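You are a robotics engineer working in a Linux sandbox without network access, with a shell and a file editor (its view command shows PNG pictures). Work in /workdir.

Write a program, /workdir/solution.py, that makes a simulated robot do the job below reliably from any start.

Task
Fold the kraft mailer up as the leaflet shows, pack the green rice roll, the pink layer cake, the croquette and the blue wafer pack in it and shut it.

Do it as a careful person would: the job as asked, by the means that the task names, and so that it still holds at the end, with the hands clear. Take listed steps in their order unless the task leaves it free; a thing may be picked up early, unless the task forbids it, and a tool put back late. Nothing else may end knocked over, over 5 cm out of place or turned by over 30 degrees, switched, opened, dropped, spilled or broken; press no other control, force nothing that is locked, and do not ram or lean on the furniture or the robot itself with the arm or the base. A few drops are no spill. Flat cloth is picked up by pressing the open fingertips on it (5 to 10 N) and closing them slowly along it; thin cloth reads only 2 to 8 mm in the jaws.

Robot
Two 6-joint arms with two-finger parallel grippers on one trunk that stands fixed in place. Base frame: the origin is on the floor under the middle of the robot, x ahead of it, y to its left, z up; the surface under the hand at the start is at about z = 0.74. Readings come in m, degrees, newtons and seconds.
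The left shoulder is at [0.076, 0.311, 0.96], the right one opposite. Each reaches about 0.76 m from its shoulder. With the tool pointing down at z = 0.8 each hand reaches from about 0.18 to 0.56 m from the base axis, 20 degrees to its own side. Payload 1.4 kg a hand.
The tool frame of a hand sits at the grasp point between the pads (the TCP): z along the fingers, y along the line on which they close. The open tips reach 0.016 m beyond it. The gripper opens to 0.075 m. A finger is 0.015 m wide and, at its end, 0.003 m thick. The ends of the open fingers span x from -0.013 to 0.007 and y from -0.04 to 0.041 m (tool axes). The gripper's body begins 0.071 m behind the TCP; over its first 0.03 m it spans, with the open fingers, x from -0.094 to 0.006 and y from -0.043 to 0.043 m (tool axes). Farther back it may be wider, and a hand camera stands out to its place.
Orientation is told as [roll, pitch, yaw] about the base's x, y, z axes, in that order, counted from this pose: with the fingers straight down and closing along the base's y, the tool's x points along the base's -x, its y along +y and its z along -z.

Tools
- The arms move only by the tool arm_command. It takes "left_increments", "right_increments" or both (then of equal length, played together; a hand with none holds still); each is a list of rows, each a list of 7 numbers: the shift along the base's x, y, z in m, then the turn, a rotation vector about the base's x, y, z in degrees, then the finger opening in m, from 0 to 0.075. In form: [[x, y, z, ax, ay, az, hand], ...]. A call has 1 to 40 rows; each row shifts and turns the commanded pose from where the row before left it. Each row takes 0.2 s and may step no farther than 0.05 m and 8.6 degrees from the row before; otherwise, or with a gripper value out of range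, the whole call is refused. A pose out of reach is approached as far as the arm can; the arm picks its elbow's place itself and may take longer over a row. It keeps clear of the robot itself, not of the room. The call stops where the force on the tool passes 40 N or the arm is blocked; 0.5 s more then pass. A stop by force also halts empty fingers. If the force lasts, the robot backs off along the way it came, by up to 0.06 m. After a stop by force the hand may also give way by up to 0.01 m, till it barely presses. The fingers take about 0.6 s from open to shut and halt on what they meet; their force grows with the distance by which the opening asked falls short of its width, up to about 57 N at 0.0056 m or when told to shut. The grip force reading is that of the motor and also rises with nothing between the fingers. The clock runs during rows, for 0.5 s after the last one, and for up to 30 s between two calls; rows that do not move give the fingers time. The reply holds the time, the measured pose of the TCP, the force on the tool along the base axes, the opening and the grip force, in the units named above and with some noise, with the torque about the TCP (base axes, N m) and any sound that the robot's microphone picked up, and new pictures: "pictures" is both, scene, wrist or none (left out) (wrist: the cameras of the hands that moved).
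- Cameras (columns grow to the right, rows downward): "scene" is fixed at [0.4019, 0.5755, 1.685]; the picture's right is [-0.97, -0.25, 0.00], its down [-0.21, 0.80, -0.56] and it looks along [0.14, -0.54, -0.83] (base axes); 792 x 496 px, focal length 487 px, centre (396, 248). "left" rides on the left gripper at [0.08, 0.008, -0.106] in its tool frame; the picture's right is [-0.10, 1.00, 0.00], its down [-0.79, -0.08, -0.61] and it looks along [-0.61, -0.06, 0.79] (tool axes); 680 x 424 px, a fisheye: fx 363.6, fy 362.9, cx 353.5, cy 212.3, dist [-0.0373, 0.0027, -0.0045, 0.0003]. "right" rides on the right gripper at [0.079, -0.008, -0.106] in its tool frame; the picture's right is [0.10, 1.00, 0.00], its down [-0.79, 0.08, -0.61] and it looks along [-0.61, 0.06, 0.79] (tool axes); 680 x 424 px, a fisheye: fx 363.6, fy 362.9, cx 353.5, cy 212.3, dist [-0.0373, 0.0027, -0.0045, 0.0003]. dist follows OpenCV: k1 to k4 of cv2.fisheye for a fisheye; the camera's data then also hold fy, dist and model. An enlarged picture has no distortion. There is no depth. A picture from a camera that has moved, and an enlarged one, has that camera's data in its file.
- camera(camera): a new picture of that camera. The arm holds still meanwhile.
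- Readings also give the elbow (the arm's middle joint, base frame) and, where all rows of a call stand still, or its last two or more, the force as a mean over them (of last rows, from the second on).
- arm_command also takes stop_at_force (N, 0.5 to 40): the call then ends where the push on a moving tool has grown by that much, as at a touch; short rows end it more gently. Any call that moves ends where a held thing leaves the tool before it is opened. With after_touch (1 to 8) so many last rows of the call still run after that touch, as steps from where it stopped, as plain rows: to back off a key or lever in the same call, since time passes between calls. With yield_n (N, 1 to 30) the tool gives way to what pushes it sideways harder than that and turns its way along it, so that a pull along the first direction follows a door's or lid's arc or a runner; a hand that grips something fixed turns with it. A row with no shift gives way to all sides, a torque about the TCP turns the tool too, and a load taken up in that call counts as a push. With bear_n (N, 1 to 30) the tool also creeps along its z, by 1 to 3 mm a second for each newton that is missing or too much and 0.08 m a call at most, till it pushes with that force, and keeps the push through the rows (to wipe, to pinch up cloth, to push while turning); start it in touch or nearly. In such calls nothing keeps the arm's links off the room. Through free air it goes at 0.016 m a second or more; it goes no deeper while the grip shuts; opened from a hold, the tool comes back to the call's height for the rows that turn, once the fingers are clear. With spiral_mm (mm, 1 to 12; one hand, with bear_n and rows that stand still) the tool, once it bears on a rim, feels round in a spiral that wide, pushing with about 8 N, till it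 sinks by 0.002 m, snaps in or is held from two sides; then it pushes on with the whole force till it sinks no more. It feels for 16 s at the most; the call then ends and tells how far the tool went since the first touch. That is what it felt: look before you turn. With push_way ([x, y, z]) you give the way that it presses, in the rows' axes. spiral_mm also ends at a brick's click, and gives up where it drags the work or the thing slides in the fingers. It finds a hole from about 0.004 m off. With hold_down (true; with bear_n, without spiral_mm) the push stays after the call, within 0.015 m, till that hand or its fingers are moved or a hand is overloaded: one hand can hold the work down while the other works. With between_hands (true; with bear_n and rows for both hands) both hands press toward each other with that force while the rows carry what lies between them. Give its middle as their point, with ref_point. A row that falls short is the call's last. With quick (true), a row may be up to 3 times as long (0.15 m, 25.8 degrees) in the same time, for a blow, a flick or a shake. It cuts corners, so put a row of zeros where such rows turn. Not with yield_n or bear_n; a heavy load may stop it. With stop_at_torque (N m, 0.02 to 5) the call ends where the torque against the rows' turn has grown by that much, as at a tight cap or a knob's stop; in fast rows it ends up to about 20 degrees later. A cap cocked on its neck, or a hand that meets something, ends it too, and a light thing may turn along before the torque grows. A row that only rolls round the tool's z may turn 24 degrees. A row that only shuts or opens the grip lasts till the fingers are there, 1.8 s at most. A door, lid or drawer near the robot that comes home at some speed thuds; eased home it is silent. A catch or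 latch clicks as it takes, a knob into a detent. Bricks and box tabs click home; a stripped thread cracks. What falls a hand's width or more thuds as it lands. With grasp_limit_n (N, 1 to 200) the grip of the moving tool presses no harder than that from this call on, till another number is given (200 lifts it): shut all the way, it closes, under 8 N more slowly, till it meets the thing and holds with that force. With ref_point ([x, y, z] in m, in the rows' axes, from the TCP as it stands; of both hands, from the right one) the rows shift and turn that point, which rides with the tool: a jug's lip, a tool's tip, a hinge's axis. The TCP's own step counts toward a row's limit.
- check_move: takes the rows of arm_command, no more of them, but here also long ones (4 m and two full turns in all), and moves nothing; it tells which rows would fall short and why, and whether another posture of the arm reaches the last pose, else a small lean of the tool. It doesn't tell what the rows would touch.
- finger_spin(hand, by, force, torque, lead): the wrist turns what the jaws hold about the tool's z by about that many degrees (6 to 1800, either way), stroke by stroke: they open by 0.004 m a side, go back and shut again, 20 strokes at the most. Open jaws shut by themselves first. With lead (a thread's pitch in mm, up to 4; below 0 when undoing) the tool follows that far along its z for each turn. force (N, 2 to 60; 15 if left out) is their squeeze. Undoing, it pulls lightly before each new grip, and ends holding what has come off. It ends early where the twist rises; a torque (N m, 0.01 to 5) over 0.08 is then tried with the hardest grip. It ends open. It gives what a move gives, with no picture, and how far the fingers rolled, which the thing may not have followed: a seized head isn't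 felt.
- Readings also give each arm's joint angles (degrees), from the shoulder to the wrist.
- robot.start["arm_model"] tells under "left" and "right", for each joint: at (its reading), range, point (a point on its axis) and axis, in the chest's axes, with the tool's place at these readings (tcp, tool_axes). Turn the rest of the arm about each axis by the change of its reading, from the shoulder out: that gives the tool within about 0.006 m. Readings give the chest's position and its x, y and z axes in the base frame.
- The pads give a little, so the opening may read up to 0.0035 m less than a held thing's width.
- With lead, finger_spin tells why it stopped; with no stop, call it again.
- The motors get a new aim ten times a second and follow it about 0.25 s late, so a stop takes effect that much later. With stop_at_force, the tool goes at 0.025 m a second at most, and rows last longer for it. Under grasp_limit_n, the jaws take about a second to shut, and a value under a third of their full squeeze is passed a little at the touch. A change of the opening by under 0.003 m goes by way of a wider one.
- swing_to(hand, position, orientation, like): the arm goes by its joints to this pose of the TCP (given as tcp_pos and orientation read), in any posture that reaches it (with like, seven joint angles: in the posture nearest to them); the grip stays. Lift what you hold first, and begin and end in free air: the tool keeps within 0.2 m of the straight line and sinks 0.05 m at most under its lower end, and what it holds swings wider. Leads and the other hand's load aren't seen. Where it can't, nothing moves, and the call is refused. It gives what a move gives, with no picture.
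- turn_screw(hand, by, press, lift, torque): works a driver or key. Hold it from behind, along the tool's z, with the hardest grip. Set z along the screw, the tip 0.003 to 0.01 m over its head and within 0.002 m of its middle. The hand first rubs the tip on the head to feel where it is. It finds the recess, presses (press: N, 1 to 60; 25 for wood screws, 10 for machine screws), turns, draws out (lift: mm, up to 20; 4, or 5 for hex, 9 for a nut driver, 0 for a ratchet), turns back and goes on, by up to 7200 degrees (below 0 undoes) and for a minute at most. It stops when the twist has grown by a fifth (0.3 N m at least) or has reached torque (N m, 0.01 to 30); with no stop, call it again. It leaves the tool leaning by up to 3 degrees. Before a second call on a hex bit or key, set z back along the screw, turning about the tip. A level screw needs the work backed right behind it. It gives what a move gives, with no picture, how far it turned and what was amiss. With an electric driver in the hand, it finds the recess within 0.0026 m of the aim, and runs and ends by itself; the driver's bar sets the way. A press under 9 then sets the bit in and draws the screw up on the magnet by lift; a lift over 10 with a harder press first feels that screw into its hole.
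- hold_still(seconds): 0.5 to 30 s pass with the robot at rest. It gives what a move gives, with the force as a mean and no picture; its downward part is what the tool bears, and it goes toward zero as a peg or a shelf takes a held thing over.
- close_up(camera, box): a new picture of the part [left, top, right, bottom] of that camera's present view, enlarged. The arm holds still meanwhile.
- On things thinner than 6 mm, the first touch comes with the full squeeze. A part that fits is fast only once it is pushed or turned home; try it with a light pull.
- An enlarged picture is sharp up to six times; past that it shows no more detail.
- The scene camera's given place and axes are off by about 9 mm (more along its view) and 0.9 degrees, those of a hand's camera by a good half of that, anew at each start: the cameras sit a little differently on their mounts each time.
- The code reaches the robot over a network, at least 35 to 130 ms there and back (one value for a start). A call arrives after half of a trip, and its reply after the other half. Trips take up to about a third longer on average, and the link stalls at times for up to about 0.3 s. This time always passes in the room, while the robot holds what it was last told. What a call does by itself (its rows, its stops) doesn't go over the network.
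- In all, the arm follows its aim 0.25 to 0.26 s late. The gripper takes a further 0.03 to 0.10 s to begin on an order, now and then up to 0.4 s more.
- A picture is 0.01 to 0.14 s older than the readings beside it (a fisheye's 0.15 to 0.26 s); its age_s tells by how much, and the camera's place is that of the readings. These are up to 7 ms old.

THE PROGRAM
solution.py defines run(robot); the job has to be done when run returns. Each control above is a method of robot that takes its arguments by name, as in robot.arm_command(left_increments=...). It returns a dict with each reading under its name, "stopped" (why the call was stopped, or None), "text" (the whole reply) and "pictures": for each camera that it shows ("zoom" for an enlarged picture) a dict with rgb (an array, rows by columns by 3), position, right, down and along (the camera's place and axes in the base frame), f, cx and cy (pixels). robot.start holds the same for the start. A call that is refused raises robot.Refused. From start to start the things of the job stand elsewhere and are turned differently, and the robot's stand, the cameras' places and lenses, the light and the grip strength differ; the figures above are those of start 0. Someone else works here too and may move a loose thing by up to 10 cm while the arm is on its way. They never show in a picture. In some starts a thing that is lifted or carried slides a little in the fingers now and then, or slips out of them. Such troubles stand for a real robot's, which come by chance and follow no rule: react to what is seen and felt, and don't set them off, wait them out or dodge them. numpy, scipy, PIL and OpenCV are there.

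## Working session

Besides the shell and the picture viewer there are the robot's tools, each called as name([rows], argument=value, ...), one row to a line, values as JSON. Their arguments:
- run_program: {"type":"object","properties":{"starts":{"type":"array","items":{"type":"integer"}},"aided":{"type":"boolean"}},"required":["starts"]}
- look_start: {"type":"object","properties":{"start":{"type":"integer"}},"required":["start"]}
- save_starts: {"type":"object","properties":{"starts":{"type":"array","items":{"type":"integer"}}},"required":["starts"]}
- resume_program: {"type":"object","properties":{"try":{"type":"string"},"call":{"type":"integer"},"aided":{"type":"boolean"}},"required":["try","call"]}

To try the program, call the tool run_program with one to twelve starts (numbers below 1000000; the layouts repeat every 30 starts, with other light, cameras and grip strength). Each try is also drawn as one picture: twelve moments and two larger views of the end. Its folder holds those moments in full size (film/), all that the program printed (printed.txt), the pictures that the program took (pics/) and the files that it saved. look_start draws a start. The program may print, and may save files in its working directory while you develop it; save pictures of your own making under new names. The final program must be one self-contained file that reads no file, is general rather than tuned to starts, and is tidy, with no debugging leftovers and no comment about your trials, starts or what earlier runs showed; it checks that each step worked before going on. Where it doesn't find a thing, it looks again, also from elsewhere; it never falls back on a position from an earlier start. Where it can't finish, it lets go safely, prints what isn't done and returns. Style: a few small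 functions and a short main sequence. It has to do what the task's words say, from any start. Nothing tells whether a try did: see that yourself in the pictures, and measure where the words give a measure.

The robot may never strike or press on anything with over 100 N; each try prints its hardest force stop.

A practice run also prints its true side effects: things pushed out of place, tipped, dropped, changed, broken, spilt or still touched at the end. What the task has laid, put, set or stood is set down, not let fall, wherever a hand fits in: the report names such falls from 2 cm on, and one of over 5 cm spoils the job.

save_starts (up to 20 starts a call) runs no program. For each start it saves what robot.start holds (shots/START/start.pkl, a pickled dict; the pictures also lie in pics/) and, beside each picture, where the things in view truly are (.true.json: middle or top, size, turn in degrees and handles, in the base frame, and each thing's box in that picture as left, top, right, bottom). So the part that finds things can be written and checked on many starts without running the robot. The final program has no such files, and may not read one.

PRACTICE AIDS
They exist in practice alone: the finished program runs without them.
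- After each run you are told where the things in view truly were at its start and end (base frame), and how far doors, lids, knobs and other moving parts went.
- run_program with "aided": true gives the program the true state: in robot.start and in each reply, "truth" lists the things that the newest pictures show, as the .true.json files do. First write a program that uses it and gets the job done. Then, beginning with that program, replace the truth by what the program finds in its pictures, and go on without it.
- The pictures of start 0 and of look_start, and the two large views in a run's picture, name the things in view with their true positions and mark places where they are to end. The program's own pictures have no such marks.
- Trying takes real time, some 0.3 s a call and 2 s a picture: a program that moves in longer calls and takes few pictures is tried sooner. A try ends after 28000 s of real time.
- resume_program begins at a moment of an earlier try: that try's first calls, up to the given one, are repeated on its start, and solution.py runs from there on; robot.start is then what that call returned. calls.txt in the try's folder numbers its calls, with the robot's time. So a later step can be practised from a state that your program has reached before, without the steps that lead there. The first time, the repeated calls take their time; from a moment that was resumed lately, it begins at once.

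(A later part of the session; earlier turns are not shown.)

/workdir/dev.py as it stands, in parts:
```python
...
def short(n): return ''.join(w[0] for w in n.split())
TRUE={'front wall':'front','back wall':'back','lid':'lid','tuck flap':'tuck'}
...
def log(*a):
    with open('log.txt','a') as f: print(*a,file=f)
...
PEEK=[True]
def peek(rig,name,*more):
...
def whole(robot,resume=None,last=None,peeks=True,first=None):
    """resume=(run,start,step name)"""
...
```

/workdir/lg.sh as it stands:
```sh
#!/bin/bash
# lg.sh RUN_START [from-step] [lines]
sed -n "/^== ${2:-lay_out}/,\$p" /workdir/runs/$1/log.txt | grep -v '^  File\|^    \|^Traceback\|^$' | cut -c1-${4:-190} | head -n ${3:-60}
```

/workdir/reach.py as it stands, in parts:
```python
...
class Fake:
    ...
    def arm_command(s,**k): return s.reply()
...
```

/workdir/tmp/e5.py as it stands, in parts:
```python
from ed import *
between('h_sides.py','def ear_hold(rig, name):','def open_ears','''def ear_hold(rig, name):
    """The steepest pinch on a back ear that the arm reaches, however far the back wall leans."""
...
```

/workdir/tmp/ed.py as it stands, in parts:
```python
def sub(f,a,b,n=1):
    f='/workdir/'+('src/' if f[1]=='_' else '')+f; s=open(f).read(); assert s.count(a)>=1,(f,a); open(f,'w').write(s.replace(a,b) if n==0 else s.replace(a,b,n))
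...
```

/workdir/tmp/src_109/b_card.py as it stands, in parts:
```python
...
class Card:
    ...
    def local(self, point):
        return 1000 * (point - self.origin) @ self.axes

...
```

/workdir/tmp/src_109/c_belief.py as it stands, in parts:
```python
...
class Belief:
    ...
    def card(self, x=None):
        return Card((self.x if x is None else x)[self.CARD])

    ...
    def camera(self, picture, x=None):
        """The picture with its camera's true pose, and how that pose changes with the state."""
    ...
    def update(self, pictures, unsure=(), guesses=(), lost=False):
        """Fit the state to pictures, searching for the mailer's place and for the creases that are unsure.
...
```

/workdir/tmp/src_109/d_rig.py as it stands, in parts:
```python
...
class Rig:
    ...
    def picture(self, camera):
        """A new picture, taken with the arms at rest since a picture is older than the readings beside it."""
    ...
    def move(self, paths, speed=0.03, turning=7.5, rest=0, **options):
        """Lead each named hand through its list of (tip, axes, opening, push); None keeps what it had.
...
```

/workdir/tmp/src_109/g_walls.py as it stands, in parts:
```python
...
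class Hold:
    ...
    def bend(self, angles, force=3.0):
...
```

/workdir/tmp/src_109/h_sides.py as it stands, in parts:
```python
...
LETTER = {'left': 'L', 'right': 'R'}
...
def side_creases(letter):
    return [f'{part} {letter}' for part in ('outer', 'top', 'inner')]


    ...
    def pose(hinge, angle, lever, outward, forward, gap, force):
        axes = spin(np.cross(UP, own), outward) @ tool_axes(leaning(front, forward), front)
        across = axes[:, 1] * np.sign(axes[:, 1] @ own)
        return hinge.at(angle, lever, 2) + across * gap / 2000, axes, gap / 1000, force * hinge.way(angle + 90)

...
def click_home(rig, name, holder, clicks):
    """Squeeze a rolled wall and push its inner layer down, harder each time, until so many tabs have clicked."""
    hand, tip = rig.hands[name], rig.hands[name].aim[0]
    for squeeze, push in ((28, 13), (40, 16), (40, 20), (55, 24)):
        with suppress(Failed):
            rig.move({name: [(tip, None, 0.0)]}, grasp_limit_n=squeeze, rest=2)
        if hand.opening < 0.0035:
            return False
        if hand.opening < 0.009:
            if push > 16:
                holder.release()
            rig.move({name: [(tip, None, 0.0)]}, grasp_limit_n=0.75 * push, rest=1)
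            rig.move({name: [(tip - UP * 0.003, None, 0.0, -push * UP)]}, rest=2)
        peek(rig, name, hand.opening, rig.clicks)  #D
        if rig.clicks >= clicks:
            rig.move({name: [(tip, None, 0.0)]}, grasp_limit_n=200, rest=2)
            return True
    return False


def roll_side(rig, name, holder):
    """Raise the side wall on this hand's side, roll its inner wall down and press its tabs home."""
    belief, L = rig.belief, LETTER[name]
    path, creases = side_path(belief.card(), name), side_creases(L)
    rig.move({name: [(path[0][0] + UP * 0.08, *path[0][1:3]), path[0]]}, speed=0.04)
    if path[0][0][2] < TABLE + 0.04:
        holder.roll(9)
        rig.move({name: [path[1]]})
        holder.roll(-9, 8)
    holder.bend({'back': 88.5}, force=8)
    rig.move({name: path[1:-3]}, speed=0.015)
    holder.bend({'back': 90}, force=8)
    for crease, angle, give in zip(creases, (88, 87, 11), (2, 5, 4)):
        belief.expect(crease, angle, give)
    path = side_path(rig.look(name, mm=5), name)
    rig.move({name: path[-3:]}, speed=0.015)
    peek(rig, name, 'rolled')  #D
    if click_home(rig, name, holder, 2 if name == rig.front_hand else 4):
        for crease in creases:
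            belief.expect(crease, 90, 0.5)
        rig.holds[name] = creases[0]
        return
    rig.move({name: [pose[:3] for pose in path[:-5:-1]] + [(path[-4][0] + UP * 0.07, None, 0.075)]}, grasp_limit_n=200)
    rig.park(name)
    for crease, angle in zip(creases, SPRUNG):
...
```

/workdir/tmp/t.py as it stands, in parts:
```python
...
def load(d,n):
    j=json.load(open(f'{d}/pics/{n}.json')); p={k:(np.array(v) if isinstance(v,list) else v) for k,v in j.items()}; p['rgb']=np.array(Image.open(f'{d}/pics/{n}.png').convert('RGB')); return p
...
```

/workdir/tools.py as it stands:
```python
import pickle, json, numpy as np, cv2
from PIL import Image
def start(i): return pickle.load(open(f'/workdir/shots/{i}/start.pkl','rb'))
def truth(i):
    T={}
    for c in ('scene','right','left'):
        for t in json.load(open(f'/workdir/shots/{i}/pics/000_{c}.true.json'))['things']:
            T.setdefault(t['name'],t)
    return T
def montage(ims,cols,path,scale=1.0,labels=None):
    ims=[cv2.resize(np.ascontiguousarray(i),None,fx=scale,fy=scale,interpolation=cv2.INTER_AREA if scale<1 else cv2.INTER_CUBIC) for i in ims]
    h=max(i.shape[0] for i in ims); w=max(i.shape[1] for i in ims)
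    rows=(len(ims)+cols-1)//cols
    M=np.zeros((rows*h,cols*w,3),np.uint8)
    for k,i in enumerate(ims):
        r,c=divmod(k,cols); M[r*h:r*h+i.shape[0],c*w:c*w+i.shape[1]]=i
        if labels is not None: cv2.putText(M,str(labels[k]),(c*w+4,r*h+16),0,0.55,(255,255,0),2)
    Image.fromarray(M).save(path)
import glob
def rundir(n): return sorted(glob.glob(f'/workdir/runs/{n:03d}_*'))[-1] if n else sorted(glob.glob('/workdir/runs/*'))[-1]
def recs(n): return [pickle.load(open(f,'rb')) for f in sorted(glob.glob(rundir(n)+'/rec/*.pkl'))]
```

```bash
cd /workdir; cat rr.py; python rr.py 109_start91 right 220 240 | cut -c1-200; echo; python rr.py 109_start96 left 192 220 | cut -c1-200;
```

```text
import pickle,glob,sys,numpy as np
np.set_printoptions(precision=1,suppress=True,linewidth=220)
run,h,a,b=sys.argv[1],sys.argv[2],int(sys.argv[3]),int(sys.argv[4])
d=sorted(glob.glob('runs/*'))[-1] if run=='last' else sorted(glob.glob(f'runs/{int(run):03d}_*'))[-1] if run.isdigit() else 'runs/'+run
for n in range(a,b+1):
    try: r=pickle.load(open(f'{d}/rec/{n:04d}.pkl','rb'))
    except FileNotFoundError: continue
    if r['call']=='camera':
        print(n,'cam',r['kw']['camera'],[(t['name'][:8],t.get('centre'),t.get('yaw')) for t in r.get('truth',[]) if len(sys.argv)>5 and any(w in t['name'] for w in sys.argv[5].split(','))]); continue
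    odd=[l for l in r['text'].split('\n') if not l.startswith(('stops so far','clock','left_','right_','left joints','right joints','chest'))]
    print(n,r['clock'],{k[0]:len(v) for k,v in r['kw'].items() if 'incr' in k},np.array(r[h+'_tcp_pos'])*1000,'F',r[h+'_wrist_force'],'w',r[h+'_gripper_width'],r[h+'_grip_force'],r['stopped'] or '',odd or '')
220 cam right []
221 410.5 {'r': 15} [ 390.7 -243.2  775.3] F [-0.7, -0.2, 0.9] w 0.0 39.7  
222 411.7 {'l': 3} [ 390.6 -243.3  775.4] F [0.1, 0.1, 1.0] w 0.0 40.4  
223 412.7 {'r': 2} [ 391.7 -208.   768.8] F [-3.1, -1.3, 1.5] w 0.0 40.4  
224 413.8 {'l': 3} [ 391.6 -207.6  768.7] F [-0.7, -2.1, 1.2] w 0.0 39.9  
225 415.6 {'l': 6} [ 391.5 -207.6  768.6] F [-1.3, -1.9, 1.0] w 0.0 39.4  
226 420.1 {'r': 17} [386.6 -75.  798.2] F [0.5, 0.1, 2.2] w 0.0619 0.1  
227 421.9 {'l': 6} [386.6 -75.1 798. ] F [0.1, 0.3, 1.8] w 0.0619 0.2  
228 422.9 {} [386.6 -75.1 798. ] F [0.6, -0.6, 2.5] w 0.0619 0.1  
229 cam right []
230 424.9 {'r': 6} [384.  -82.  771.3] F [-2.2, -3.1, 2.8] w 0.0168 28.8  
231 426.1 {'r': 3} [384.1 -82.  771.3] F [-1.9, -2.6, 2.4] w 0.0168 28.0  
232 427.2 {'r': 3} [384.3 -82.3 771.8] F [-2.3, -3.7, 3.4] w 0.0156 42.9  
233 428.4 {'r': 3} [384.3 -82.4 771.8] F [-1.8, -4.7, 4.4] w 0.0157 41.3  
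234 429.6 {'r': 3} [384.3 -82.5 771.8] F [-2.6, -4.2, 3.4] w 0.0153 40.0  
235 431.9 {'r': 9} [382.4 -69.5 875.9] F [1.5, 0.1, -2.8] w 0.0748 0.1  
236 435.8 {'r': 16} [ 344.1 -249.4  968.9] F [-1.0, 1.1, -1.2] w 0.0748 0.1  
237 436.8 {} [ 344.2 -249.4  968.9] F [-0.5, 0.4, -1.2] w 0.0748 0.2  
238 cam right []
239 cam scene []
240 438.8 {'l': 4} [ 344.3 -249.4  969. ] F [-0.2, 0.3, -1.6] w 0.0748 0.0  

192 cam left []
193 352.5 {'l': 16} [414.  250.7 777.5] F [-0.6, -0.4, 1.2] w 0.0002 40.6  
194 353.7 {'r': 3} [413.7 250.6 777.6] F [-0.2, -0.1, 1.5] w 0.0002 40.0  
195 354.7 {'l': 2} [417.2 211.7 769.3] F [0.1, 2.1, 0.8] w 0.0002 39.5  
196 355.8 {'r': 3} [417.  211.4 768.8] F [0.9, 1.5, 1.1] w 0.0002 39.8  
197 357.6 {'r': 6} [416.9 211.4 768.8] F [0.0, 1.5, 1.2] w 0.0002 40.9  
198 362.1 {'l': 17} [413.2  65.8 816.5] F [1.1, -0.5, 1.5] w 0.0618 0.0  
199 363.9 {'r': 6} [413.   65.9 816.3] F [0.4, 0.4, 0.9] w 0.0618 0.1  
200 364.9 {} [413.   66.  816.3] F [0.8, 1.2, 1.3] w 0.0618 0.0  
201 cam left []
202 366.9 {'l': 6} [404.5  69.7 777.8] F [-3.8, 3.5, 1.6] w 0.0143 0.6  
203 368.7 {'l': 3} [404.9  72.9 777.4] F [-2.3, 1.7, 1.5] w 0.0061 26.9  
204 369.7 {'l': 2} [404.7  72.6 777.5] F [0.1, 0.3, 1.0] w 0.0062 11.5  
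205 371.2 {'l': 5} [403.5  72.3 774.1] F [-2.2, 1.0, 15.2] w 0.0062 12.0  
206 372.8 {'l': 5} [405.   72.3 777.5] F [0.4, 1.3, 0.1] w 0.0053 52.3  
207 373.8 {'l': 2} [405.   72.3 777.7] F [0.9, 0.4, -0.2] w 0.0061 13.5  
208 375.6 {'l': 6} [403.4  72.  773.2] F [-0.9, 0.9, 17.1] w 0.0061 13.6  
209 377.4 {'l': 6} [405.8  72.4 777.8] F [-2.1, 1.4, -2.0] w 0.0056 52.1  
210 379.7 {'r': 9} [404.8  72.4 777.8] F [-1.8, 1.7, -1.4] w 0.0056 51.6  
211 380.7 {'l': 2} [404.7  72.2 777.8] F [-1.3, 0.8, -1.6] w 0.0058 17.4  
212 383.0 {'l': 6} [402.7  72.1 769.9] F [-2.5, 1.2, 20.1] w 0.0064 15.4  
213 384.8 {'l': 6} [404.1  72.2 776.9] F [1.5, -1.0, -1.2] w 0.0055 51.7  
214 385.7 {'l': 2} [403.   72.6 776.6] F [-0.1, 0.7, -1.8] w 0.006 18.5  
215 387.7 {'l': 7} [399.5  72.8 768.2] F [-2.8, 1.0, 23.0] w 0.0061 18.8  
216 390.9 {'l': 13} [404.7  59.7 888.6] F [-1.2, -0.1, -1.1] w 0.0747 0.0  
217 394.9 {'l': 16} [368.3 246.9 973.4] F [4.6, -1.7, 1.8] w 0.0747 0.0  
218 395.9 {} [368.2 246.8 973.5] F [0.3, -0.4, -0.7] w 0.0747 0.0  
219 cam left []
220 cam scene []
```

```bash
cd /workdir; cat mont.py | head -30; ls runs/109_start91/ov | tail -30 | tr '\n' ' '; ls runs/109_start96/ov | tail -30 | tr '\n' ' '; ls runs/109_start91/film runs/109_start96/film
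```

```text
#!/usr/bin/env python3
import sys,glob,os
from tools import *
# usage: mont.py run(or 'last') pattern cols scale [from to]
run=sys.argv[1]
if run=='last': run=sorted(glob.glob('/workdir/runs/*'))[-1]
elif not os.path.isdir(run): run=sorted(glob.glob(f'/workdir/runs/{int(run):03d}_*'))[-1]
fs=sorted(sum([glob.glob(f'{run}/pics/*{p}*.png') if not p.startswith('@') else glob.glob(f'{run}/{p[1:]}*') for p in sys.argv[2].split(',')],[]))
if len(sys.argv)>5: fs=fs[int(sys.argv[5]):int(sys.argv[6])]
print(run,[os.path.basename(f)[:-4] for f in fs])
montage([np.array(Image.open(f).convert('RGB')) for f in fs],int(sys.argv[3]),'/workdir/tmp/v.png',float(sys.argv[4]),[os.path.basename(f)[:-4] for f in fs])
0165_right.jpg 0168_left.jpg 0173_right.jpg 0179_right.jpg 0185_right.jpg 0190_left.jpg 0190_right.jpg 0193_right.jpg 0198_left.jpg 0204_left.jpg 0210_left.jpg 0213_left.jpg 0220_right.jpg 0229_right.jpg 0239_right.jpg 0239_scene.jpg 0249_left.jpg 0249_right.jpg 0249_scene.jpg 0252_left.jpg 0258_right.jpg 0264_right.jpg 0277_right.jpg 0277_scene.jpg 0287_left.jpg 0287_right.jpg 0287_scene.jpg 0297_left.jpg 0297_right.jpg 0297_scene.jpg 0162_left.jpg 0162_right.jpg 0165_left.jpg 0170_right.jpg 0176_right.jpg 0182_right.jpg 0185_right.jpg 0192_left.jpg 0201_left.jpg 0220_left.jpg 0220_scene.jpg 0230_left.jpg 0230_right.jpg 0230_scene.jpg 0233_right.jpg 0239_left.jpg 0245_left.jpg 0255_left.jpg 0255_scene.jpg 0265_left.jpg 0265_right.jpg 0265_scene.jpg 0268_right.jpg 0274_left.jpg 0280_left.jpg 0290_left.jpg 0290_scene.jpg 0300_left.jpg 0300_right.jpg 0300_scene.jpg runs/109_start91/film:
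00_0s.png
01_34s.png
02_54s.png
03_89s.png
04_112s.png
05_150s.png
06_181s.png
07_273s.png
08_342s.png
09_448s.png
10_506s.png
11_535s.png

runs/109_start96/film:
00_0s.png
01_28s.png
02_48s.png
03_74s.png
04_100s.png
05_142s.png
06_189s.png
07_265s.png
08_329s.png
09_431s.png
10_488s.png
11_519s.png
```

```bash
cd /workdir; python - <<'E'
from tools import *
fs=['runs/109_start91/ov/0229_right.jpg','runs/109_start96/ov/0201_left.jpg','runs/109_start116/ov/0194_right.jpg','runs/109_start93/ov/0184_right.jpg','runs/109_start100/ov/0193_left.jpg','runs/109_start101/ov/0194_right.jpg']
montage([np.array(Image.open(f).convert('RGB')) for f in fs],3,'/workdir/tmp/v.png',0.9,[f[9:] for f in fs])
E
python rr.py 109_start116 right 191 205 | cut -c1-200;  python rr.py 109_start100 left 190 205 | cut -c1-200; python rr.py 109_start93 right 181 190 | cut -c1-200
```

```text
191 351.5 {'r': 17} [387.7 -93.3 804.9] F [0.0, -0.6, 2.1] w 0.0624 0.2  
192 353.3 {'l': 6} [387.7 -93.4 804.8] F [0.0, -1.1, 1.9] w 0.0624 0.0  
193 354.3 {} [387.6 -93.4 804.7] F [1.0, -0.2, 1.1] w 0.0624 0.0  
194 cam right []
195 356.5 {'r': 6} [378.2 -97.8 771.3] F [-3.9, -2.5, 1.9] w 0.0138 0.4  
196 358.4 {'r': 3} [377.8 -99.9 771.6] F [0.6, -0.5, 1.7] w 0.0058 29.2  
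197 359.4 {'r': 2} [ 378.  -100.1  771.6] F [-0.9, -1.1, 1.0] w 0.0058 13.3  
198 361.0 {'r': 5} [ 377.3 -100.5  766.2] F [-2.9, -2.1, 12.1] w 0.0066 10.4  
199 362.5 {'r': 5} [ 379.5 -101.1  770.2] F [-0.5, 0.5, -3.5] w 0.0057 31.5  
200 363.5 {'r': 2} [ 379.2 -100.7  770.5] F [0.7, 1.8, -3.4] w 0.0062 13.3  
201 365.3 {'r': 6} [ 376.4 -100.1  764.5] F [-2.4, -0.7, 16.4] w 0.0062 13.6  
202 367.0 {'r': 6} [ 378.6 -100.6  768.6] F [-0.9, -1.2, -0.9] w 0.0055 30.7  
203 369.4 {'l': 9} [ 377.6 -100.8  768.5] F [0.8, -0.6, 0.1] w 0.0055 31.2  
204 370.4 {'r': 2} [ 377.5 -100.8  768.6] F [0.4, 0.9, -0.2] w 0.0059 18.5  
205 372.1 {'r': 6} [ 373.1 -101.1  763.6] F [-2.3, 0.4, 19.9] w 0.006 18.3  
190 345.4 {'l': 17} [398.2  74.3 798.8] F [2.0, 0.6, 1.5] w 0.0648 0.2  
191 347.2 {'r': 6} [398.7  73.7 798.5] F [0.9, 0.3, 1.8] w 0.0616 0.1  
192 348.2 {} [398.7  73.7 798.5] F [0.9, -0.4, 1.7] w 0.0615 0.0  
193 cam left []
194 350.7 {'l': 6} [395.9  84.5 767.6] F [2.0, -1.3, 0.8] w 0.0144 3.9  
195 351.9 {'l': 3} [395.4  87.4 767.5] F [2.3, -0.8, -0.3] w 0.0056 54.6  
196 353.4 {'l': 2} [395.5  87.4 767.3] F [-1.6, 1.5, 1.8] w 0.0061 12.0  
197 354.9 {'l': 5} [394.4  88.  766.1] F [-1.8, 0.9, 16.2] w 0.0061 11.9  
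198 356.5 {'l': 5} [395.9  87.5 767.4] F [0.3, 1.7, -2.4] w 0.0059 32.1  
199 357.4 {'l': 2} [395.9  87.5 767.4] F [0.3, -0.7, -1.6] w 0.0061 14.1  
200 359.2 {'l': 6} [394.4  88.1 765.1] F [-1.7, 0.7, 19.3] w 0.0061 13.9  
201 361.0 {'l': 6} [396.4  87.3 766.9] F [-1.2, 1.7, -1.3] w 0.0059 31.9  
202 363.4 {'r': 9} [396.1  87.4 767. ] F [-1.2, 1.2, -0.7] w 0.0058 31.9  
203 364.4 {'l': 2} [396.1  87.6 767.8] F [1.2, -0.6, -0.6] w 0.006 17.9  
204 366.7 {'l': 6} [392.2  89.  763.5] F [-3.6, 2.1, 23.8] w 0.0061 16.5  ['heard: click, click']
205 368.4 {'l': 6} [394.   87.4 765.6] F [-0.4, 0.6, -1.0] w 0.0055 56.9  
181 334.7 {'r': 17} [410.9 -26.3 800. ] F [1.1, -0.3, 1.3] w 0.0621 0.0  
182 336.5 {'l': 6} [410.8 -26.3 799.9] F [0.5, -0.9, 1.3] w 0.0621 0.3  
183 337.6 {} [410.7 -26.3 799.8] F [0.9, 0.2, 1.0] w 0.0621 0.3  
184 cam right []
185 339.6 {'r': 6} [403.5 -33.2 773.3] F [-0.6, -1.3, 2.0] w 0.0149 14.9  
186 341.4 {'r': 3} [403.6 -36.9 773.5] F [-1.6, -0.8, 2.1] w 0.0058 28.7  
187 342.4 {'r': 2} [403.7 -36.9 773.5] F [1.8, 0.2, 3.8] w 0.0062 12.8  
188 343.9 {'r': 5} [402.7 -37.3 770.5] F [-1.1, -0.9, 17.1] w 0.0062 14.1  ['heard: click, click']
189 345.5 {'r': 5} [404.6 -37.7 772.7] F [1.2, 2.0, 0.6] w 0.0055 55.1  
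190 347.9 {'l': 9} [404.5 -37.6 772.8] F [1.5, 2.2, 0.1] w 0.0055 54.7  
```

View /workdir/tmp/v.png

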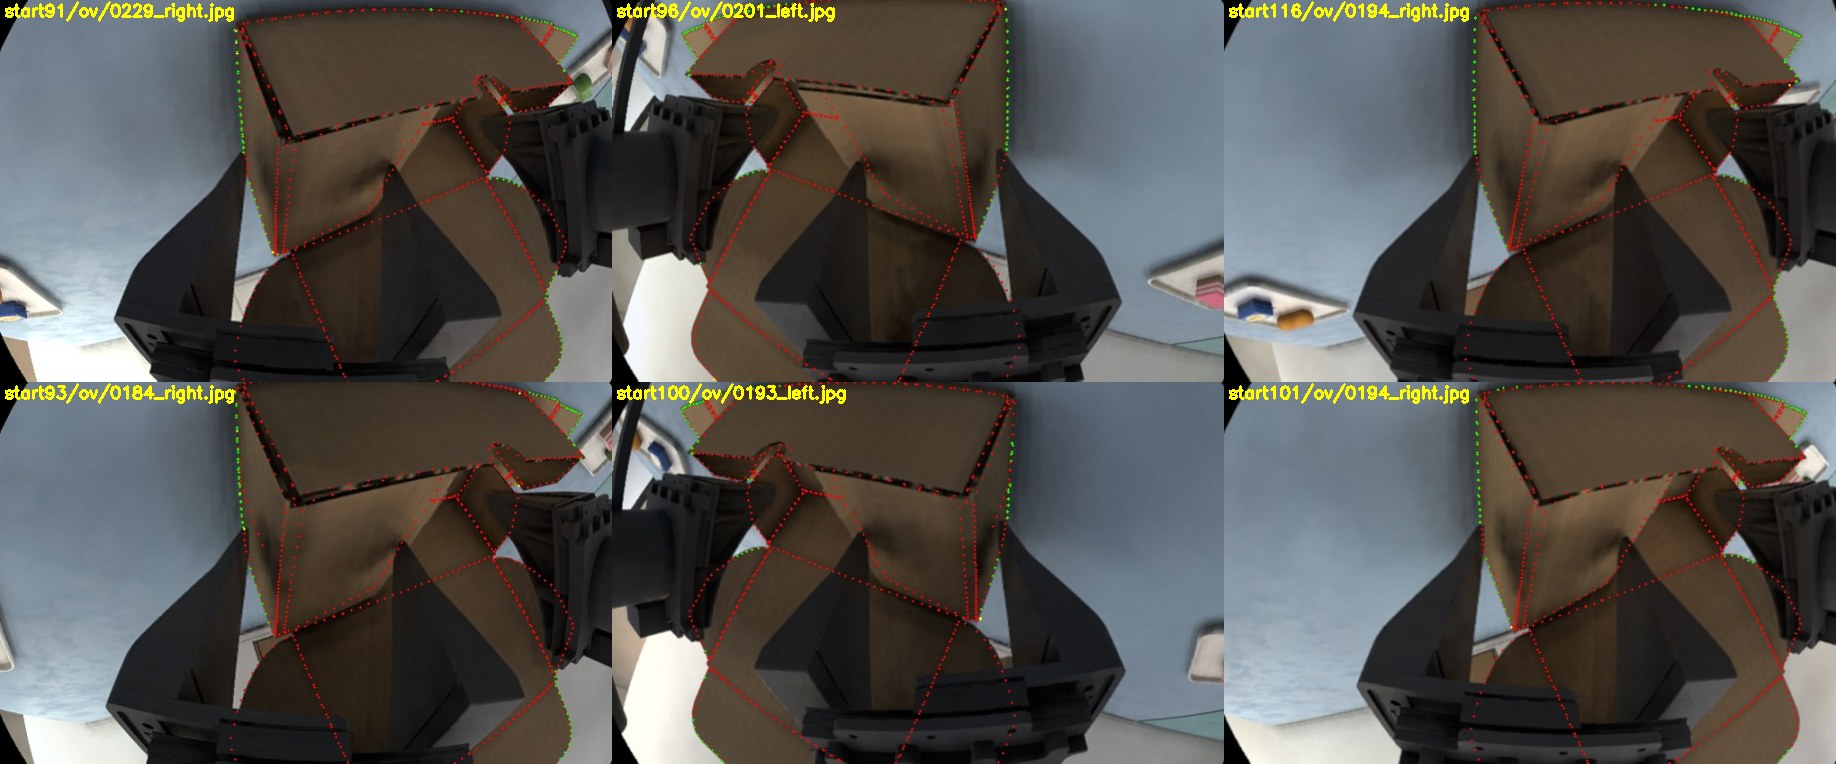

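```bash
cd /workdir; cat >> dev.py <<'E'
def angs(rig,name,tag=''):
    """log the true angles that matter to a side wall"""
    if not PEEK[0]: return
    T={}
    for h in (*HANDS,'scene'): rig.picture(h); T.update(rig.robot.seen)
    A={TRUE[n]:t['now'] for n,t in T.items() if 'now' in t}; L=LETTER[name]; H=rig.hands[name]; c=rig.belief.card(); m=T.get('kraft mailer',{})
    log(rig.robot.n,tag,{short(k) if ' ' in k else k:A.get(k) for k in ('back','front','back ear '+L,'front ear '+L,*side_creases(L))},'tilt',m.get('tilt'),'tip',c.local(H.pose()[0]).round(),'aim',c.local(H.aim[0]).round(),'F',(H.force@c.axes).round(),'w %.1f'%(H.opening*1000))
E
cd tmp; python - <<'E'
from ed import *
sub('h_sides.py',"""    holder.bend({'back': 88.5}, force=8)
    rig.move({name: path[1:-3]}, speed=0.015)
    holder.bend({'back': 90}, force=8)
""","""    angs(rig, name, 'under')  #D
    holder.bend({'back': 88.5}, force=8)
    angs(rig, name, '88.5')  #D
    rig.move({name: path[1:-3]}, speed=0.015)
    angs(rig, name, 'level')  #D
    holder.bend({'back': 90}, force=8)
    angs(rig, name, '90')  #D
""")
sub('h_sides.py',"peek(rig, name, 'rolled')  #D","angs(rig, name, 'rolled')  #D")
sub('h_sides.py',"peek(rig, name, hand.opening, rig.clicks)  #D","angs(rig, name, f'click {push} {rig.clicks}')  #D")
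E
cd ..; cat > solution.py <<'F'
import sys; sys.path.insert(0,'/workdir')
from dev import *
import dev
def once(rig,step):
    try: step(rig)
    except Failed as e: return e
dev.attempt=once
def run(robot): whole(robot,(109,int(os.getcwd().split('start')[-1]),'first_side'),'first_side')
F
grep -H "== first_side" runs/109_*/log.txt
```

```text
runs/109_start100/log.txt:== first_side 174
runs/109_start101/log.txt:== first_side 175
runs/109_start102/log.txt:== first_side 207
runs/109_start116/log.txt:== first_side 175
runs/109_start91/log.txt:== first_side 210
runs/109_start92/log.txt:== first_side 291
runs/109_start93/log.txt:== first_side 165
runs/109_start96/log.txt:== first_side 182
runs/109_start97/log.txt:== first_side 165
runs/109_start99/log.txt:== first_side 192
```

resume_program(try="109_start96", call=182, aided=true)

```text
start 96: the program ran to its end; ended at 399 s after 63 calls; force stops 0; side effects: order box left side is still touched; order box left inner is still touched; picture: runs/110_start96/film.png
truly, at the start (base frame, m): kraft mailer middle [0.43, 0.037, 0.741], turned -122.0 degrees; green rice roll middle [0.466, 0.374, 0.754], turned -94.0 degrees; kraft mailer inside top [0.433, 0.035, 0.742], turned -122.0 degrees; pink layer cake middle [0.545, 0.362, 0.754], turned -103.0 degrees; croquette middle [0.362, -0.321, 0.754], turned -151.0 degrees; blue wafer pack middle [0.405, -0.388, 0.753], turned -142.0 degrees; kraft mailer right inner wall middle [0.331, -0.125, 0.741], turned to 0.0 degrees (shut 90.0, open 0.0); kraft mailer right wall top middle [0.348, -0.097, 0.741], turned to 0.0 degrees (shut 90.0, open 0.0); kraft mailer right outer wall middle [0.365, -0.068, 0.741], turned to -0.0 degrees (shut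 90.0, open 0.0); kraft mailer right front ear middle [0.295, -0.016, 0.741], turned to -0.0 degrees (shut 90.0, open 0.0); kraft mailer right back ear middle [0.444, -0.107, 0.741], turned to 0.0 degrees (shut 90.0, open 0.0); kraft mailer right lid wing middle [0.526, -0.148, 0.741], turned to 0.0 degrees (shut 90.0, open 0.0); kraft mailer front wall middle [0.354, 0.083, 0.741], turned to 0.0 degrees (shut 90.0, open 0.0); kraft mailer back wall middle [0.506, -0.01, 0.741], turned to -0.0 degrees (shut 90.0, open 0.0); snack tray middle [0.383, -0.355, 0.745], turned -148.0 degrees; kraft mailer lid middle [0.58, -0.056, 0.741], turned to -0.0 degrees (shut 90.0, open 0.0)
truly, at the end (base frame, m): kraft mailer middle [0.431, -0.007, 0.742], turned -83.0 degrees; green rice roll middle [0.466, 0.374, 0.754], turned -94.0 degrees; kraft mailer inside top [0.435, -0.006, 0.743], turned -83.0 degrees; pink layer cake middle [0.545, 0.362, 0.754], turned -103.0 degrees; croquette middle [0.362, -0.321, 0.754], turned -151.0 degrees; blue wafer pack middle [0.405, -0.388, 0.753], turned -142.0 degrees; kraft mailer left outer wall middle [0.42, 0.084, 0.774], turned to 90.0 degrees (shut 90.0, open 0.0); kraft mailer left inner wall middle [0.42, 0.08, 0.774], turned to 92.7 degrees (shut 90.0, open 0.0); kraft mailer left front ear middle [0.389, 0.078, 0.772], turned to 89.6 degrees (shut 90.0, open 0.0); kraft mailer left wall top middle [0.42, 0.082, 0.805], turned to 87.8 degrees (shut 90.0, open 0.0); kraft mailer front wall middle [0.374, -0.014, 0.773], turned to 91.2 degrees (shut 90.0, open 0.0); kraft mailer back wall middle [0.488, 0.0, 0.773], turned to 91.1 degrees (shut 90.0, open 0.0); kraft mailer left lid wing middle [0.474, 0.105, 0.863], turned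 to 0.6 degrees (shut 90.0, open 0.0); kraft mailer lid middle [0.487, -0.001, 0.861], turned to -0.3 degrees (shut 90.0, open 0.0); kraft mailer right front ear middle [0.41, -0.098, 0.77], turned to 93.9 degrees (shut 90.0, open 0.0); kraft mailer right back ear middle [0.474, -0.091, 0.77], turned to 91.0 degrees (shut 90.0, open 0.0)
truly, parts that move: kraft mailer right inner wall turns from 90 (shut) to 0 (open) degrees: 0 at the start, -0.1 to 0 on the way, -0.1 at the end; kraft mailer right wall top turns from 90 (shut) to 0 (open) degrees: 0 at the start, -0.1 to 0 on the way, -0 at the end; kraft mailer right outer wall turns from 90 (shut) to 0 (open) degrees: -0 at the start, -0 to 9.7 on the way, 0.5 at the end; kraft mailer right front ear turns from 90 (shut) to 0 (open) degrees: -0 at the start, -80.1 to 168.5 on the way, 93.9 at the end; kraft mailer right back ear turns from 90 (shut) to 0 (open) degrees: 0 at the start, -12.3 to 172 on the way, 91 at the end; kraft mailer right lid wing turns from 90 (shut) to 0 (open) degrees: 0 at the start, 0 to 1.2 on the way, 0.7 at the end; kraft mailer front wall turns from 90 (shut) to 0 (open) degrees: 0 at the start, 0 to 164.4 on the way, 91.2 at the end; kraft mailer back wall turns from 90 (shut) to 0 (open) degrees: -0 at the start, -1 to 144.1 on the way, 91.1 at the end
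DONE
```

resume_program(try="109_start91", call=210, aided=true)

```text
start 91: the program ran to its end; ended at 446 s after 54 calls; force stops 0; side effects: order box right side is still touched; order box right inner is still touched; picture: runs/111_start91/film.png
truly, at the start (base frame, m): kraft mailer middle [0.5, -0.096, 0.741], turned 49.0 degrees; green rice roll middle [0.456, 0.337, 0.754], turned 56.0 degrees; kraft mailer inside top [0.497, -0.093, 0.742], turned 49.0 degrees; pink layer cake middle [0.393, 0.386, 0.754], turned 47.0 degrees; croquette middle [0.48, -0.408, 0.754], turned -115.0 degrees; blue wafer pack middle [0.555, -0.438, 0.753], turned -106.0 degrees; kraft mailer tuck flap middle [0.304, 0.077, 0.741], turned to -0.0 degrees (shut 90.0, open 0.0); kraft mailer lid middle [0.368, 0.021, 0.741], turned to -0.0 degrees (shut 90.0, open 0.0); kraft mailer right lid wing middle [0.437, 0.102, 0.741], turned to 0.0 degrees (shut 90.0, open 0.0); kraft mailer left lid wing middle [0.296, -0.058, 0.741], turned to 0.0 degrees (shut 90.0, open 0.0); kraft mailer left back ear middle [0.359, -0.124, 0.741], turned to 0.0 degrees (shut 90.0, open 0.0); kraft mailer left inner wall middle [0.375, -0.238, 0.741], turned to 0.0 degrees (shut 90.0, open 0.0); kraft mailer left wall top middle [0.397, -0.213, 0.741], turned to 0.0 degrees (shut 90.0, open 0.0); kraft mailer back wall middle [0.434, -0.037, 0.741], turned to -0.0 degrees (shut 90.0, open 0.0); kraft mailer left outer wall middle [0.419, -0.188, 0.741], turned to -0.0 degrees (shut 90.0, open 0.0); kraft mailer right back ear middle [0.511, 0.049, 0.741], turned to 0.0 degrees (shut 90.0, open 0.0)
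truly, at the end (base frame, m): kraft mailer middle [0.405, 0.007, 0.742], turned -93.0 degrees; green rice roll middle [0.456, 0.337, 0.754], turned 56.0 degrees; pink layer cake middle [0.393, 0.386, 0.754], turned 47.0 degrees; croquette middle [0.48, -0.408, 0.754], turned -115.0 degrees; blue wafer pack middle [0.555, -0.438, 0.753], turned -106.0 degrees; kraft mailer right front ear middle [0.369, -0.08, 0.772], turned to 89.6 degrees (shut 90.0, open 0.0); kraft mailer right outer wall middle [0.4, -0.084, 0.774], turned to 90.0 degrees (shut 90.0, open 0.0); kraft mailer right wall top middle [0.401, -0.081, 0.805], turned to 90.3 degrees (shut 90.0, open 0.0); kraft mailer front wall middle [0.348, 0.011, 0.773], turned to 90.9 degrees (shut 90.0, open 0.0); kraft mailer right lid wing middle [0.455, -0.102, 0.863], turned to 0.6 degrees (shut 90.0, open 0.0); kraft mailer back wall middle [0.463, 0.004, 0.773], turned to 91.2 degrees (shut 90.0, open 0.0); kraft mailer lid middle [0.462, 0.005, 0.861], turned to 0.2 degrees (shut 90.0, open 0.0); kraft mailer left front ear middle [0.379, 0.098, 0.771], turned to 92.4 degrees (shut 90.0, open 0.0); kraft mailer left back ear middle [0.443, 0.095, 0.77], turned to 90.6 degrees (shut 90.0, open 0.0); kraft mailer tuck flap middle [0.46, 0.006, 0.945], turned to 0.1 degrees (shut 90.0, open 0.0); kraft mailer left lid wing middle [0.468, 0.112, 0.861], turned to 0.5 degrees (shut 90.0, open 0.0)
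truly, parts that move: kraft mailer tuck flap turns from 90 (shut) to 0 (open) degrees: -0 at the start, -0 to 1.6 on the way, 0.1 at the end; kraft mailer lid turns from 90 (shut) to 0 (open) degrees: -0 at the start, -2.7 to 5.4 on the way, 0.2 at the end; kraft mailer right lid wing turns from 90 (shut) to 0 (open) degrees: 0 at the start, 0 to 1.2 on the way, 0.6 at the end; kraft mailer left lid wing turns from 90 (shut) to 0 (open) degrees: 0 at the start, 0 to 0.9 on the way, 0.5 at the end; kraft mailer left back ear turns from 90 (shut) to 0 (open) degrees: 0 at the start, -8.6 to 172 on the way, 90.6 at the end; kraft mailer left inner wall turns from 90 (shut) to 0 (open) degrees: 0 at the start, -0.1 to 0 on the way, -0.1 at the end; kraft mailer left wall top turns from 90 (shut) to 0 (open) degrees: 0 at the start, -0.1 to 0 on the way, -0 at the end; kraft mailer back wall turns from 90 (shut) to 0 (open) degrees: -0 at the start, -0 to 142.3 on the way, 91.2 at the end
DONE
```

```bash
cd /workdir; ./lg.sh 110_start96 first_side 30 220;  ./lg.sh 111_start91 first_side 30 220
```

```text
== first_side 182
185 r118 1.00 E(431,3,-87) T-E(8,-0,-1) beR 101/90
take right back ear R [ 2.2 -0.   2. ]
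192 l127 0.99 E(428,9,-87) T-E(11,-7,0) tilt1 back 92/93 beR 90/90
200 under {'back': 91.9, 'front': 91.7, 'beL': None, 'feL': None, 'oL': 11.1, 'tL': 8.3, 'iL': 7.9} tilt 0 tip [-198.  -15.    9.] aim [-196.  -15.   12.] F [-3. -1.  1.] w 0.0
205 88.5 {'back': 89.4, 'front': 91.8, 'beL': None, 'feL': None, 'oL': 9.9, 'tL': 8.6, 'iL': 8.3} tilt 1 tip [-198.  -15.    9.] aim [-196.  -15.   12.] F [-1. -0.  2.] w 0.0
210 level {'back': 89.4, 'front': None, 'beL': 100.9, 'feL': 94.3, 'oL': 89.1, 'tL': 78.0, 'iL': 13.6} tilt 1 tip [-64. -13.  50.] aim [-65. -15.  52.] F [0. 0. 2.] w 61.8
215 90 {'back': 91.3, 'front': None, 'beL': None, 'feL': 94.3, 'oL': 89.0, 'tL': 78.5, 'iL': 13.1} tilt 1 tip [-64. -14.  50.] aim [-65. -15.  52.] F [-0.  1.  2.] w 61.8
216 l105 0.97 E(426,1,-82) T-E(7,-3,0) tilt1 oL 89/89 tL 78/87 iL 13/11 beR 95/90
221 rolled {'back': 91.3, 'front': 91.2, 'beL': None, 'feL': 91.1, 'oL': 89.4, 'tL': 83.1, 'iL': 87.6} tilt 0 tip [-86. -12.  15.] aim [-89. -15.  13.] F [-2. -2.  1.] w 14.2
228 click 13 0 {'back': 91.3, 'front': 91.2, 'beL': None, 'feL': 89.8, 'oL': 90.3, 'tL': 73.4, 'iL': 106.8} tilt 0 tip [-88. -13.  12.] aim [-89. -15.  10.] F [-2. -2. 15.] w 6.1
235 click 16 0 {'back': 91.3, 'front': 91.2, 'beL': None, 'feL': 89.9, 'oL': 90.3, 'tL': 75.4, 'iL': 104.9} tilt 0 tip [-88. -13.  10.] aim [-89. -15.  10.] F [-2. -2. 17.] w 6.0
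  ! 239  heard: click, click
243 click 20 2 {'back': 91.2, 'front': 91.2, 'beL': None, 'feL': 89.8, 'oL': 90.3, 'tL': 87.8, 'iL': 92.7} tilt 0 tip [-88. -14.   7.] aim [-89. -15.  10.] F [-0. -2. 20.] w 6.0
== end 245
== first_side 210
213 l117 0.98 E(425,-3,-91) T-E(-14,4,0) beL 101/90
take left back ear L [-1.3 -2.5  1.5]
220 r166 0.99 E(423,-6,-91) T-E(-12,7,0) tilt1 back 92/93 beL 90/90
228 under {'back': 91.9, 'front': None, 'beR': None, 'feR': None, 'oR': 10.6, 'tR': 6.8, 'iR': 6.3} tilt 1 tip [197. -17.   8.] aim [196. -15.  12.] F [2. 0. 1.] w 0.2
233 88.5 {'back': 89.4, 'front': None, 'beR': None, 'feR': None, 'oR': 9.2, 'tR': 7.7, 'iR': 7.3} tilt 1 tip [197. -17.   7.] aim [196. -15.  12.] F [1. 1. 1.] w 0.2
238 level {'back': 89.4, 'front': 91.2, 'beR': 100.8, 'feR': 94.6, 'oR': 88.8, 'tR': 86.0, 'iR': 11.5} tilt 1 tip [ 63. -15.  46.] aim [ 65. -15.  52.] F [1. 0. 2.] w 62.4
243 90 {'back': 91.3, 'front': 91.2, 'beR': None, 'feR': 94.6, 'oR': 88.9, 'tR': 87.6, 'iR': 9.0} tilt 0 tip [ 63. -15.  46.] aim [ 65. -15.  52.] F [-0.  1.  1.] w 62.4
244 r116 0.99 E(421,-1,-94) T-E(-14,5,-0) oR 89/89 tR 88/87 iR 9/11
249 rolled {'back': 91.3, 'front': 91.2, 'beR': None, 'feR': 89.5, 'oR': 89.4, 'tR': 96.4, 'iR': 69.3} tilt 0 tip [ 81. -12.  17.] aim [ 89. -15.  13.] F [ 3. -2.  2.] w 16.7
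254 click 13 0 {'back': 91.3, 'front': 91.2, 'beR': None, 'feR': 89.5, 'oR': 89.4, 'tR': 95.2, 'iR': 70.8} tilt 0 tip [ 81. -12.  17.] aim [ 89. -15.  13.] F [ 2. -1.  2.] w 16.9
  ! 257  heard: click, click
261 click 16 2 {'back': 91.1, 'front': 90.9, 'beR': None, 'feR': 89.7, 'oR': 90.2, 'tR': 89.9, 'iR': 90.5} tilt 0 tip [ 87. -13.  12.] aim [ 89. -15.  10.] F [ 2. -2. 19.] w 6.4
== end 264
```

```bash
cd /workdir; python - <<'E'
import pickle,numpy as np
np.set_printoptions(precision=4,suppress=True,linewidth=200)
for n in (203,204,205,206,208,215):
    r=pickle.load(open(f'runs/109_start96/rec/{n:04d}.pkl','rb')); kw=r['kw']; print(n,{k:v for k,v in kw.items() if 'incr' not in k}); print(np.array(kw['left_increments']).sum(0), len(kw['left_increments']))
E
cat > solution.py <<'F'
import sys,pickle; sys.path.insert(0,'/workdir')
from dev import *
def run(robot):
    rows=np.array(pickle.load(open('/workdir/runs/109_start96/rec/0215.pkl','rb'))['kw']['left_increments'])
    def cmd(rows,**k):
        r=robot.arm_command(left_increments=[list(map(float,x)) for x in rows],pictures='none',**k)
        T={t['name'][13:]:t.get('now') for t in robot.camera(camera='left')['truth']}
        print(k,np.round(np.array(r['left_tcp_pos'])*1000,1),r['left_wrist_force'],r['left_gripper_width'],r['left_grip_force'],T.get('left wall top'),T.get('left inner wall'),'CLICK' if 'click' in r['text'] else '')
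        return 'click' in r['text']
    z=[[0]*7]*2
    cmd(z,grasp_limit_n=28)
    cmd(rows*0.6,grasp_limit_n=28)
    for N in (16,13,10,8,6,4):
        if cmd(z,grasp_limit_n=N): return
F
```

```text
203 {'pictures': 'none', 'grasp_limit_n': 28}
[ 0.  0.  0. -0. -0. -0.  0.] 3
204 {'pictures': 'none', 'grasp_limit_n': 9.75}
[ 0.  0.  0.  0. -0. -0.  0.] 2
205 {'pictures': 'none'}
[-0.0274  0.0146 -0.0357  2.4454  5.7667 -0.4624  0.    ] 5
206 {'pictures': 'none', 'grasp_limit_n': 40}
[ 0.0298 -0.0163  0.0419 -2.9868 -6.5004  0.4722  0.    ] 5
208 {'pictures': 'none'}
[-0.0367  0.0201 -0.0488  3.6172  7.9307 -0.5603  0.    ] 6
215 {'pictures': 'none'}
[-0.0557  0.0307 -0.0659  5.2893 11.7523 -0.7458  0.    ] 7
```

resume_program(try="109_start96", call=203, aided=true)

```text
start 96: the program ran to its end; ended at 378 s after 16 calls; force stops 0; side effects: order box right back ear is still touched; order box left side is still touched; order box left inner is still touched; picture: runs/112_start96/film.png
truly, at the start (base frame, m): kraft mailer middle [0.43, 0.037, 0.741], turned -122.0 degrees; green rice roll middle [0.466, 0.374, 0.754], turned -94.0 degrees; kraft mailer inside top [0.433, 0.035, 0.742], turned -122.0 degrees; pink layer cake middle [0.545, 0.362, 0.754], turned -103.0 degrees; croquette middle [0.362, -0.321, 0.754], turned -151.0 degrees; blue wafer pack middle [0.405, -0.388, 0.753], turned -142.0 degrees; kraft mailer right inner wall middle [0.331, -0.125, 0.741], turned to 0.0 degrees (shut 90.0, open 0.0); kraft mailer right wall top middle [0.348, -0.097, 0.741], turned to 0.0 degrees (shut 90.0, open 0.0); kraft mailer right outer wall middle [0.365, -0.068, 0.741], turned to -0.0 degrees (shut 90.0, open 0.0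); kraft mailer right front ear middle [0.295, -0.016, 0.741], turned to -0.0 degrees (shut 90.0, open 0.0); kraft mailer right back ear middle [0.444, -0.107, 0.741], turned to 0.0 degrees (shut 90.0, open 0.0); kraft mailer right lid wing middle [0.526, -0.148, 0.741], turned to 0.0 degrees (shut 90.0, open 0.0); kraft mailer front wall middle [0.354, 0.083, 0.741], turned to 0.0 degrees (shut 90.0, open 0.0); kraft mailer back wall middle [0.506, -0.01, 0.741], turned to -0.0 degrees (shut 90.0, open 0.0); snack tray middle [0.383, -0.355, 0.745], turned -148.0 degrees; kraft mailer lid middle [0.58, -0.056, 0.741], turned to -0.0 degrees (shut 90.0, open 0.0)
truly, at the end (base frame, m): kraft mailer middle [0.432, -0.006, 0.741], turned -82.0 degrees; green rice roll middle [0.466, 0.374, 0.754], turned -94.0 degrees; pink layer cake middle [0.545, 0.362, 0.754], turned -103.0 degrees; croquette middle [0.362, -0.321, 0.754], turned -151.0 degrees; blue wafer pack middle [0.405, -0.388, 0.753], turned -142.0 degrees; kraft mailer left outer wall middle [0.418, 0.085, 0.772], turned to 90.0 degrees (shut 90.0, open 0.0); kraft mailer right back ear middle [0.476, -0.087, 0.77], turned to 95.9 degrees (shut 90.0, open 0.0); kraft mailer left inner wall middle [0.419, 0.081, 0.774], turned to 108.8 degrees (shut 90.0, open 0.0); kraft mailer left front ear middle [0.387, 0.079, 0.77], turned to 89.6 degrees (shut 90.0, open 0.0); kraft mailer left wall top middle [0.419, 0.083, 0.804], turned to 71.4 degrees (shut 90.0, open 0.0); kraft mailer right front ear middle [0.413, -0.097, 0.77], turned to 93.8 degrees (shut 90.0, open 0.0); kraft mailer right outer wall middle [0.45, -0.127, 0.741], turned to 0.6 degrees (shut 90.0, open 0.0); kraft mailer right wall top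 middle [0.454, -0.16, 0.742], turned to 0.0 degrees (shut 90.0, open 0.0); kraft mailer right lid wing middle [0.503, -0.103, 0.861], turned to 0.7 degrees (shut 90.0, open 0.0); kraft mailer back wall middle [0.488, 0.003, 0.772], turned to 91.3 degrees (shut 90.0, open 0.0); kraft mailer front wall middle [0.375, -0.014, 0.772], turned to 91.2 degrees (shut 90.0, open 0.0)
truly, parts that move: kraft mailer right inner wall turns from 90 (shut) to 0 (open) degrees: 0 at the start, -0.1 to 0 on the way, -0.1 at the end; kraft mailer right wall top turns from 90 (shut) to 0 (open) degrees: 0 at the start, -0.1 to 0 on the way, 0 at the end; kraft mailer right outer wall turns from 90 (shut) to 0 (open) degrees: -0 at the start, -0 to 10.1 on the way, 0.6 at the end; kraft mailer right front ear turns from 90 (shut) to 0 (open) degrees: -0 at the start, -0 to 95.4 on the way, 93.8 at the end; kraft mailer right back ear turns from 90 (shut) to 0 (open) degrees: 0 at the start, 0 to 101.2 on the way, 95.9 at the end; kraft mailer right lid wing turns from 90 (shut) to 0 (open) degrees: 0 at the start, 0 to 0.7 on the way, 0.7 at the end; kraft mailer front wall turns from 90 (shut) to 0 (open) degrees: 0 at the start, 0 to 91.3 on the way, 91.2 at the end; kraft mailer back wall turns from 90 (shut) to 0 (open) degrees: -0 at the start, -0 to 91.9 on the way, 91.3 at the end
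{'grasp_limit_n': 28} [404.7  72.9 777.4] [-2.4, 1.0, 1.2] 0.0059 27.2 71.5 108.8 
{'grasp_limit_n': 28} [403.4  72.4 774.2] [-1.7, -0.5, 16.0] 0.0059 27.1 71.5 108.8 
{'grasp_limit_n': 16} [403.6  72.7 774.2] [-1.5, -0.6, 16.5] 0.0061 16.7 71.6 108.6 
{'grasp_limit_n': 13} [403.7  72.7 774.2] [-1.2, 0.6, 16.4] 0.0061 16.6 71.6 108.6 
{'grasp_limit_n': 10} [403.   72.  773.2] [-0.8, 0.5, 15.3] 0.0062 11.3 71.7 108.5 
{'grasp_limit_n': 8} [403.   72.  773.2] [-1.5, 1.2, 15.3] 0.0062 11.0 71.8 108.4 
{'grasp_limit_n': 6} [403.1  72.6 766.3] [-0.3, 0.0, 11.1] 0.0064 7.2 71.4 108.8 
{'grasp_limit_n': 4} [403.1  72.5 765.5] [-0.5, -0.3, 10.5] 0.0062 5.7 71.4 108.8
```

```bash
cd /workdir; cat > solution.py <<'F'
import sys,pickle; sys.path.insert(0,'/workdir')
from dev import *
def run(robot):
    rows=np.array(pickle.load(open('/workdir/runs/109_start96/rec/0215.pkl','rb'))['kw']['left_increments'])
    def cmd(rows,**k):
        r=robot.arm_command(left_increments=[list(map(float,x)) for x in rows],pictures='none',**k)
        T={t['name'][13:]:t.get('now') for t in robot.camera(camera='left')['truth']}
        print(k,np.round(np.array(r['left_tcp_pos'])*1000,1),r['left_wrist_force'],r['left_gripper_width'],r['left_grip_force'],T.get('left wall top'),T.get('left inner wall'),'CLICK' if 'click' in r['text'] else '')
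        return 'click' in r['text']
    z=[[0]*7]*2
    cmd(z,grasp_limit_n=40)
    if cmd(rows*1.0,grasp_limit_n=40): return
    for N in (24,20,16,13,10):
        if cmd(z,grasp_limit_n=N): return
    cmd(z,grasp_limit_n=40)
    if cmd(rows*0.5,grasp_limit_n=40): return
    for N in (28,24,20,16,13):
        if cmd(z,grasp_limit_n=N): return
F
```

```text
(no output)
```

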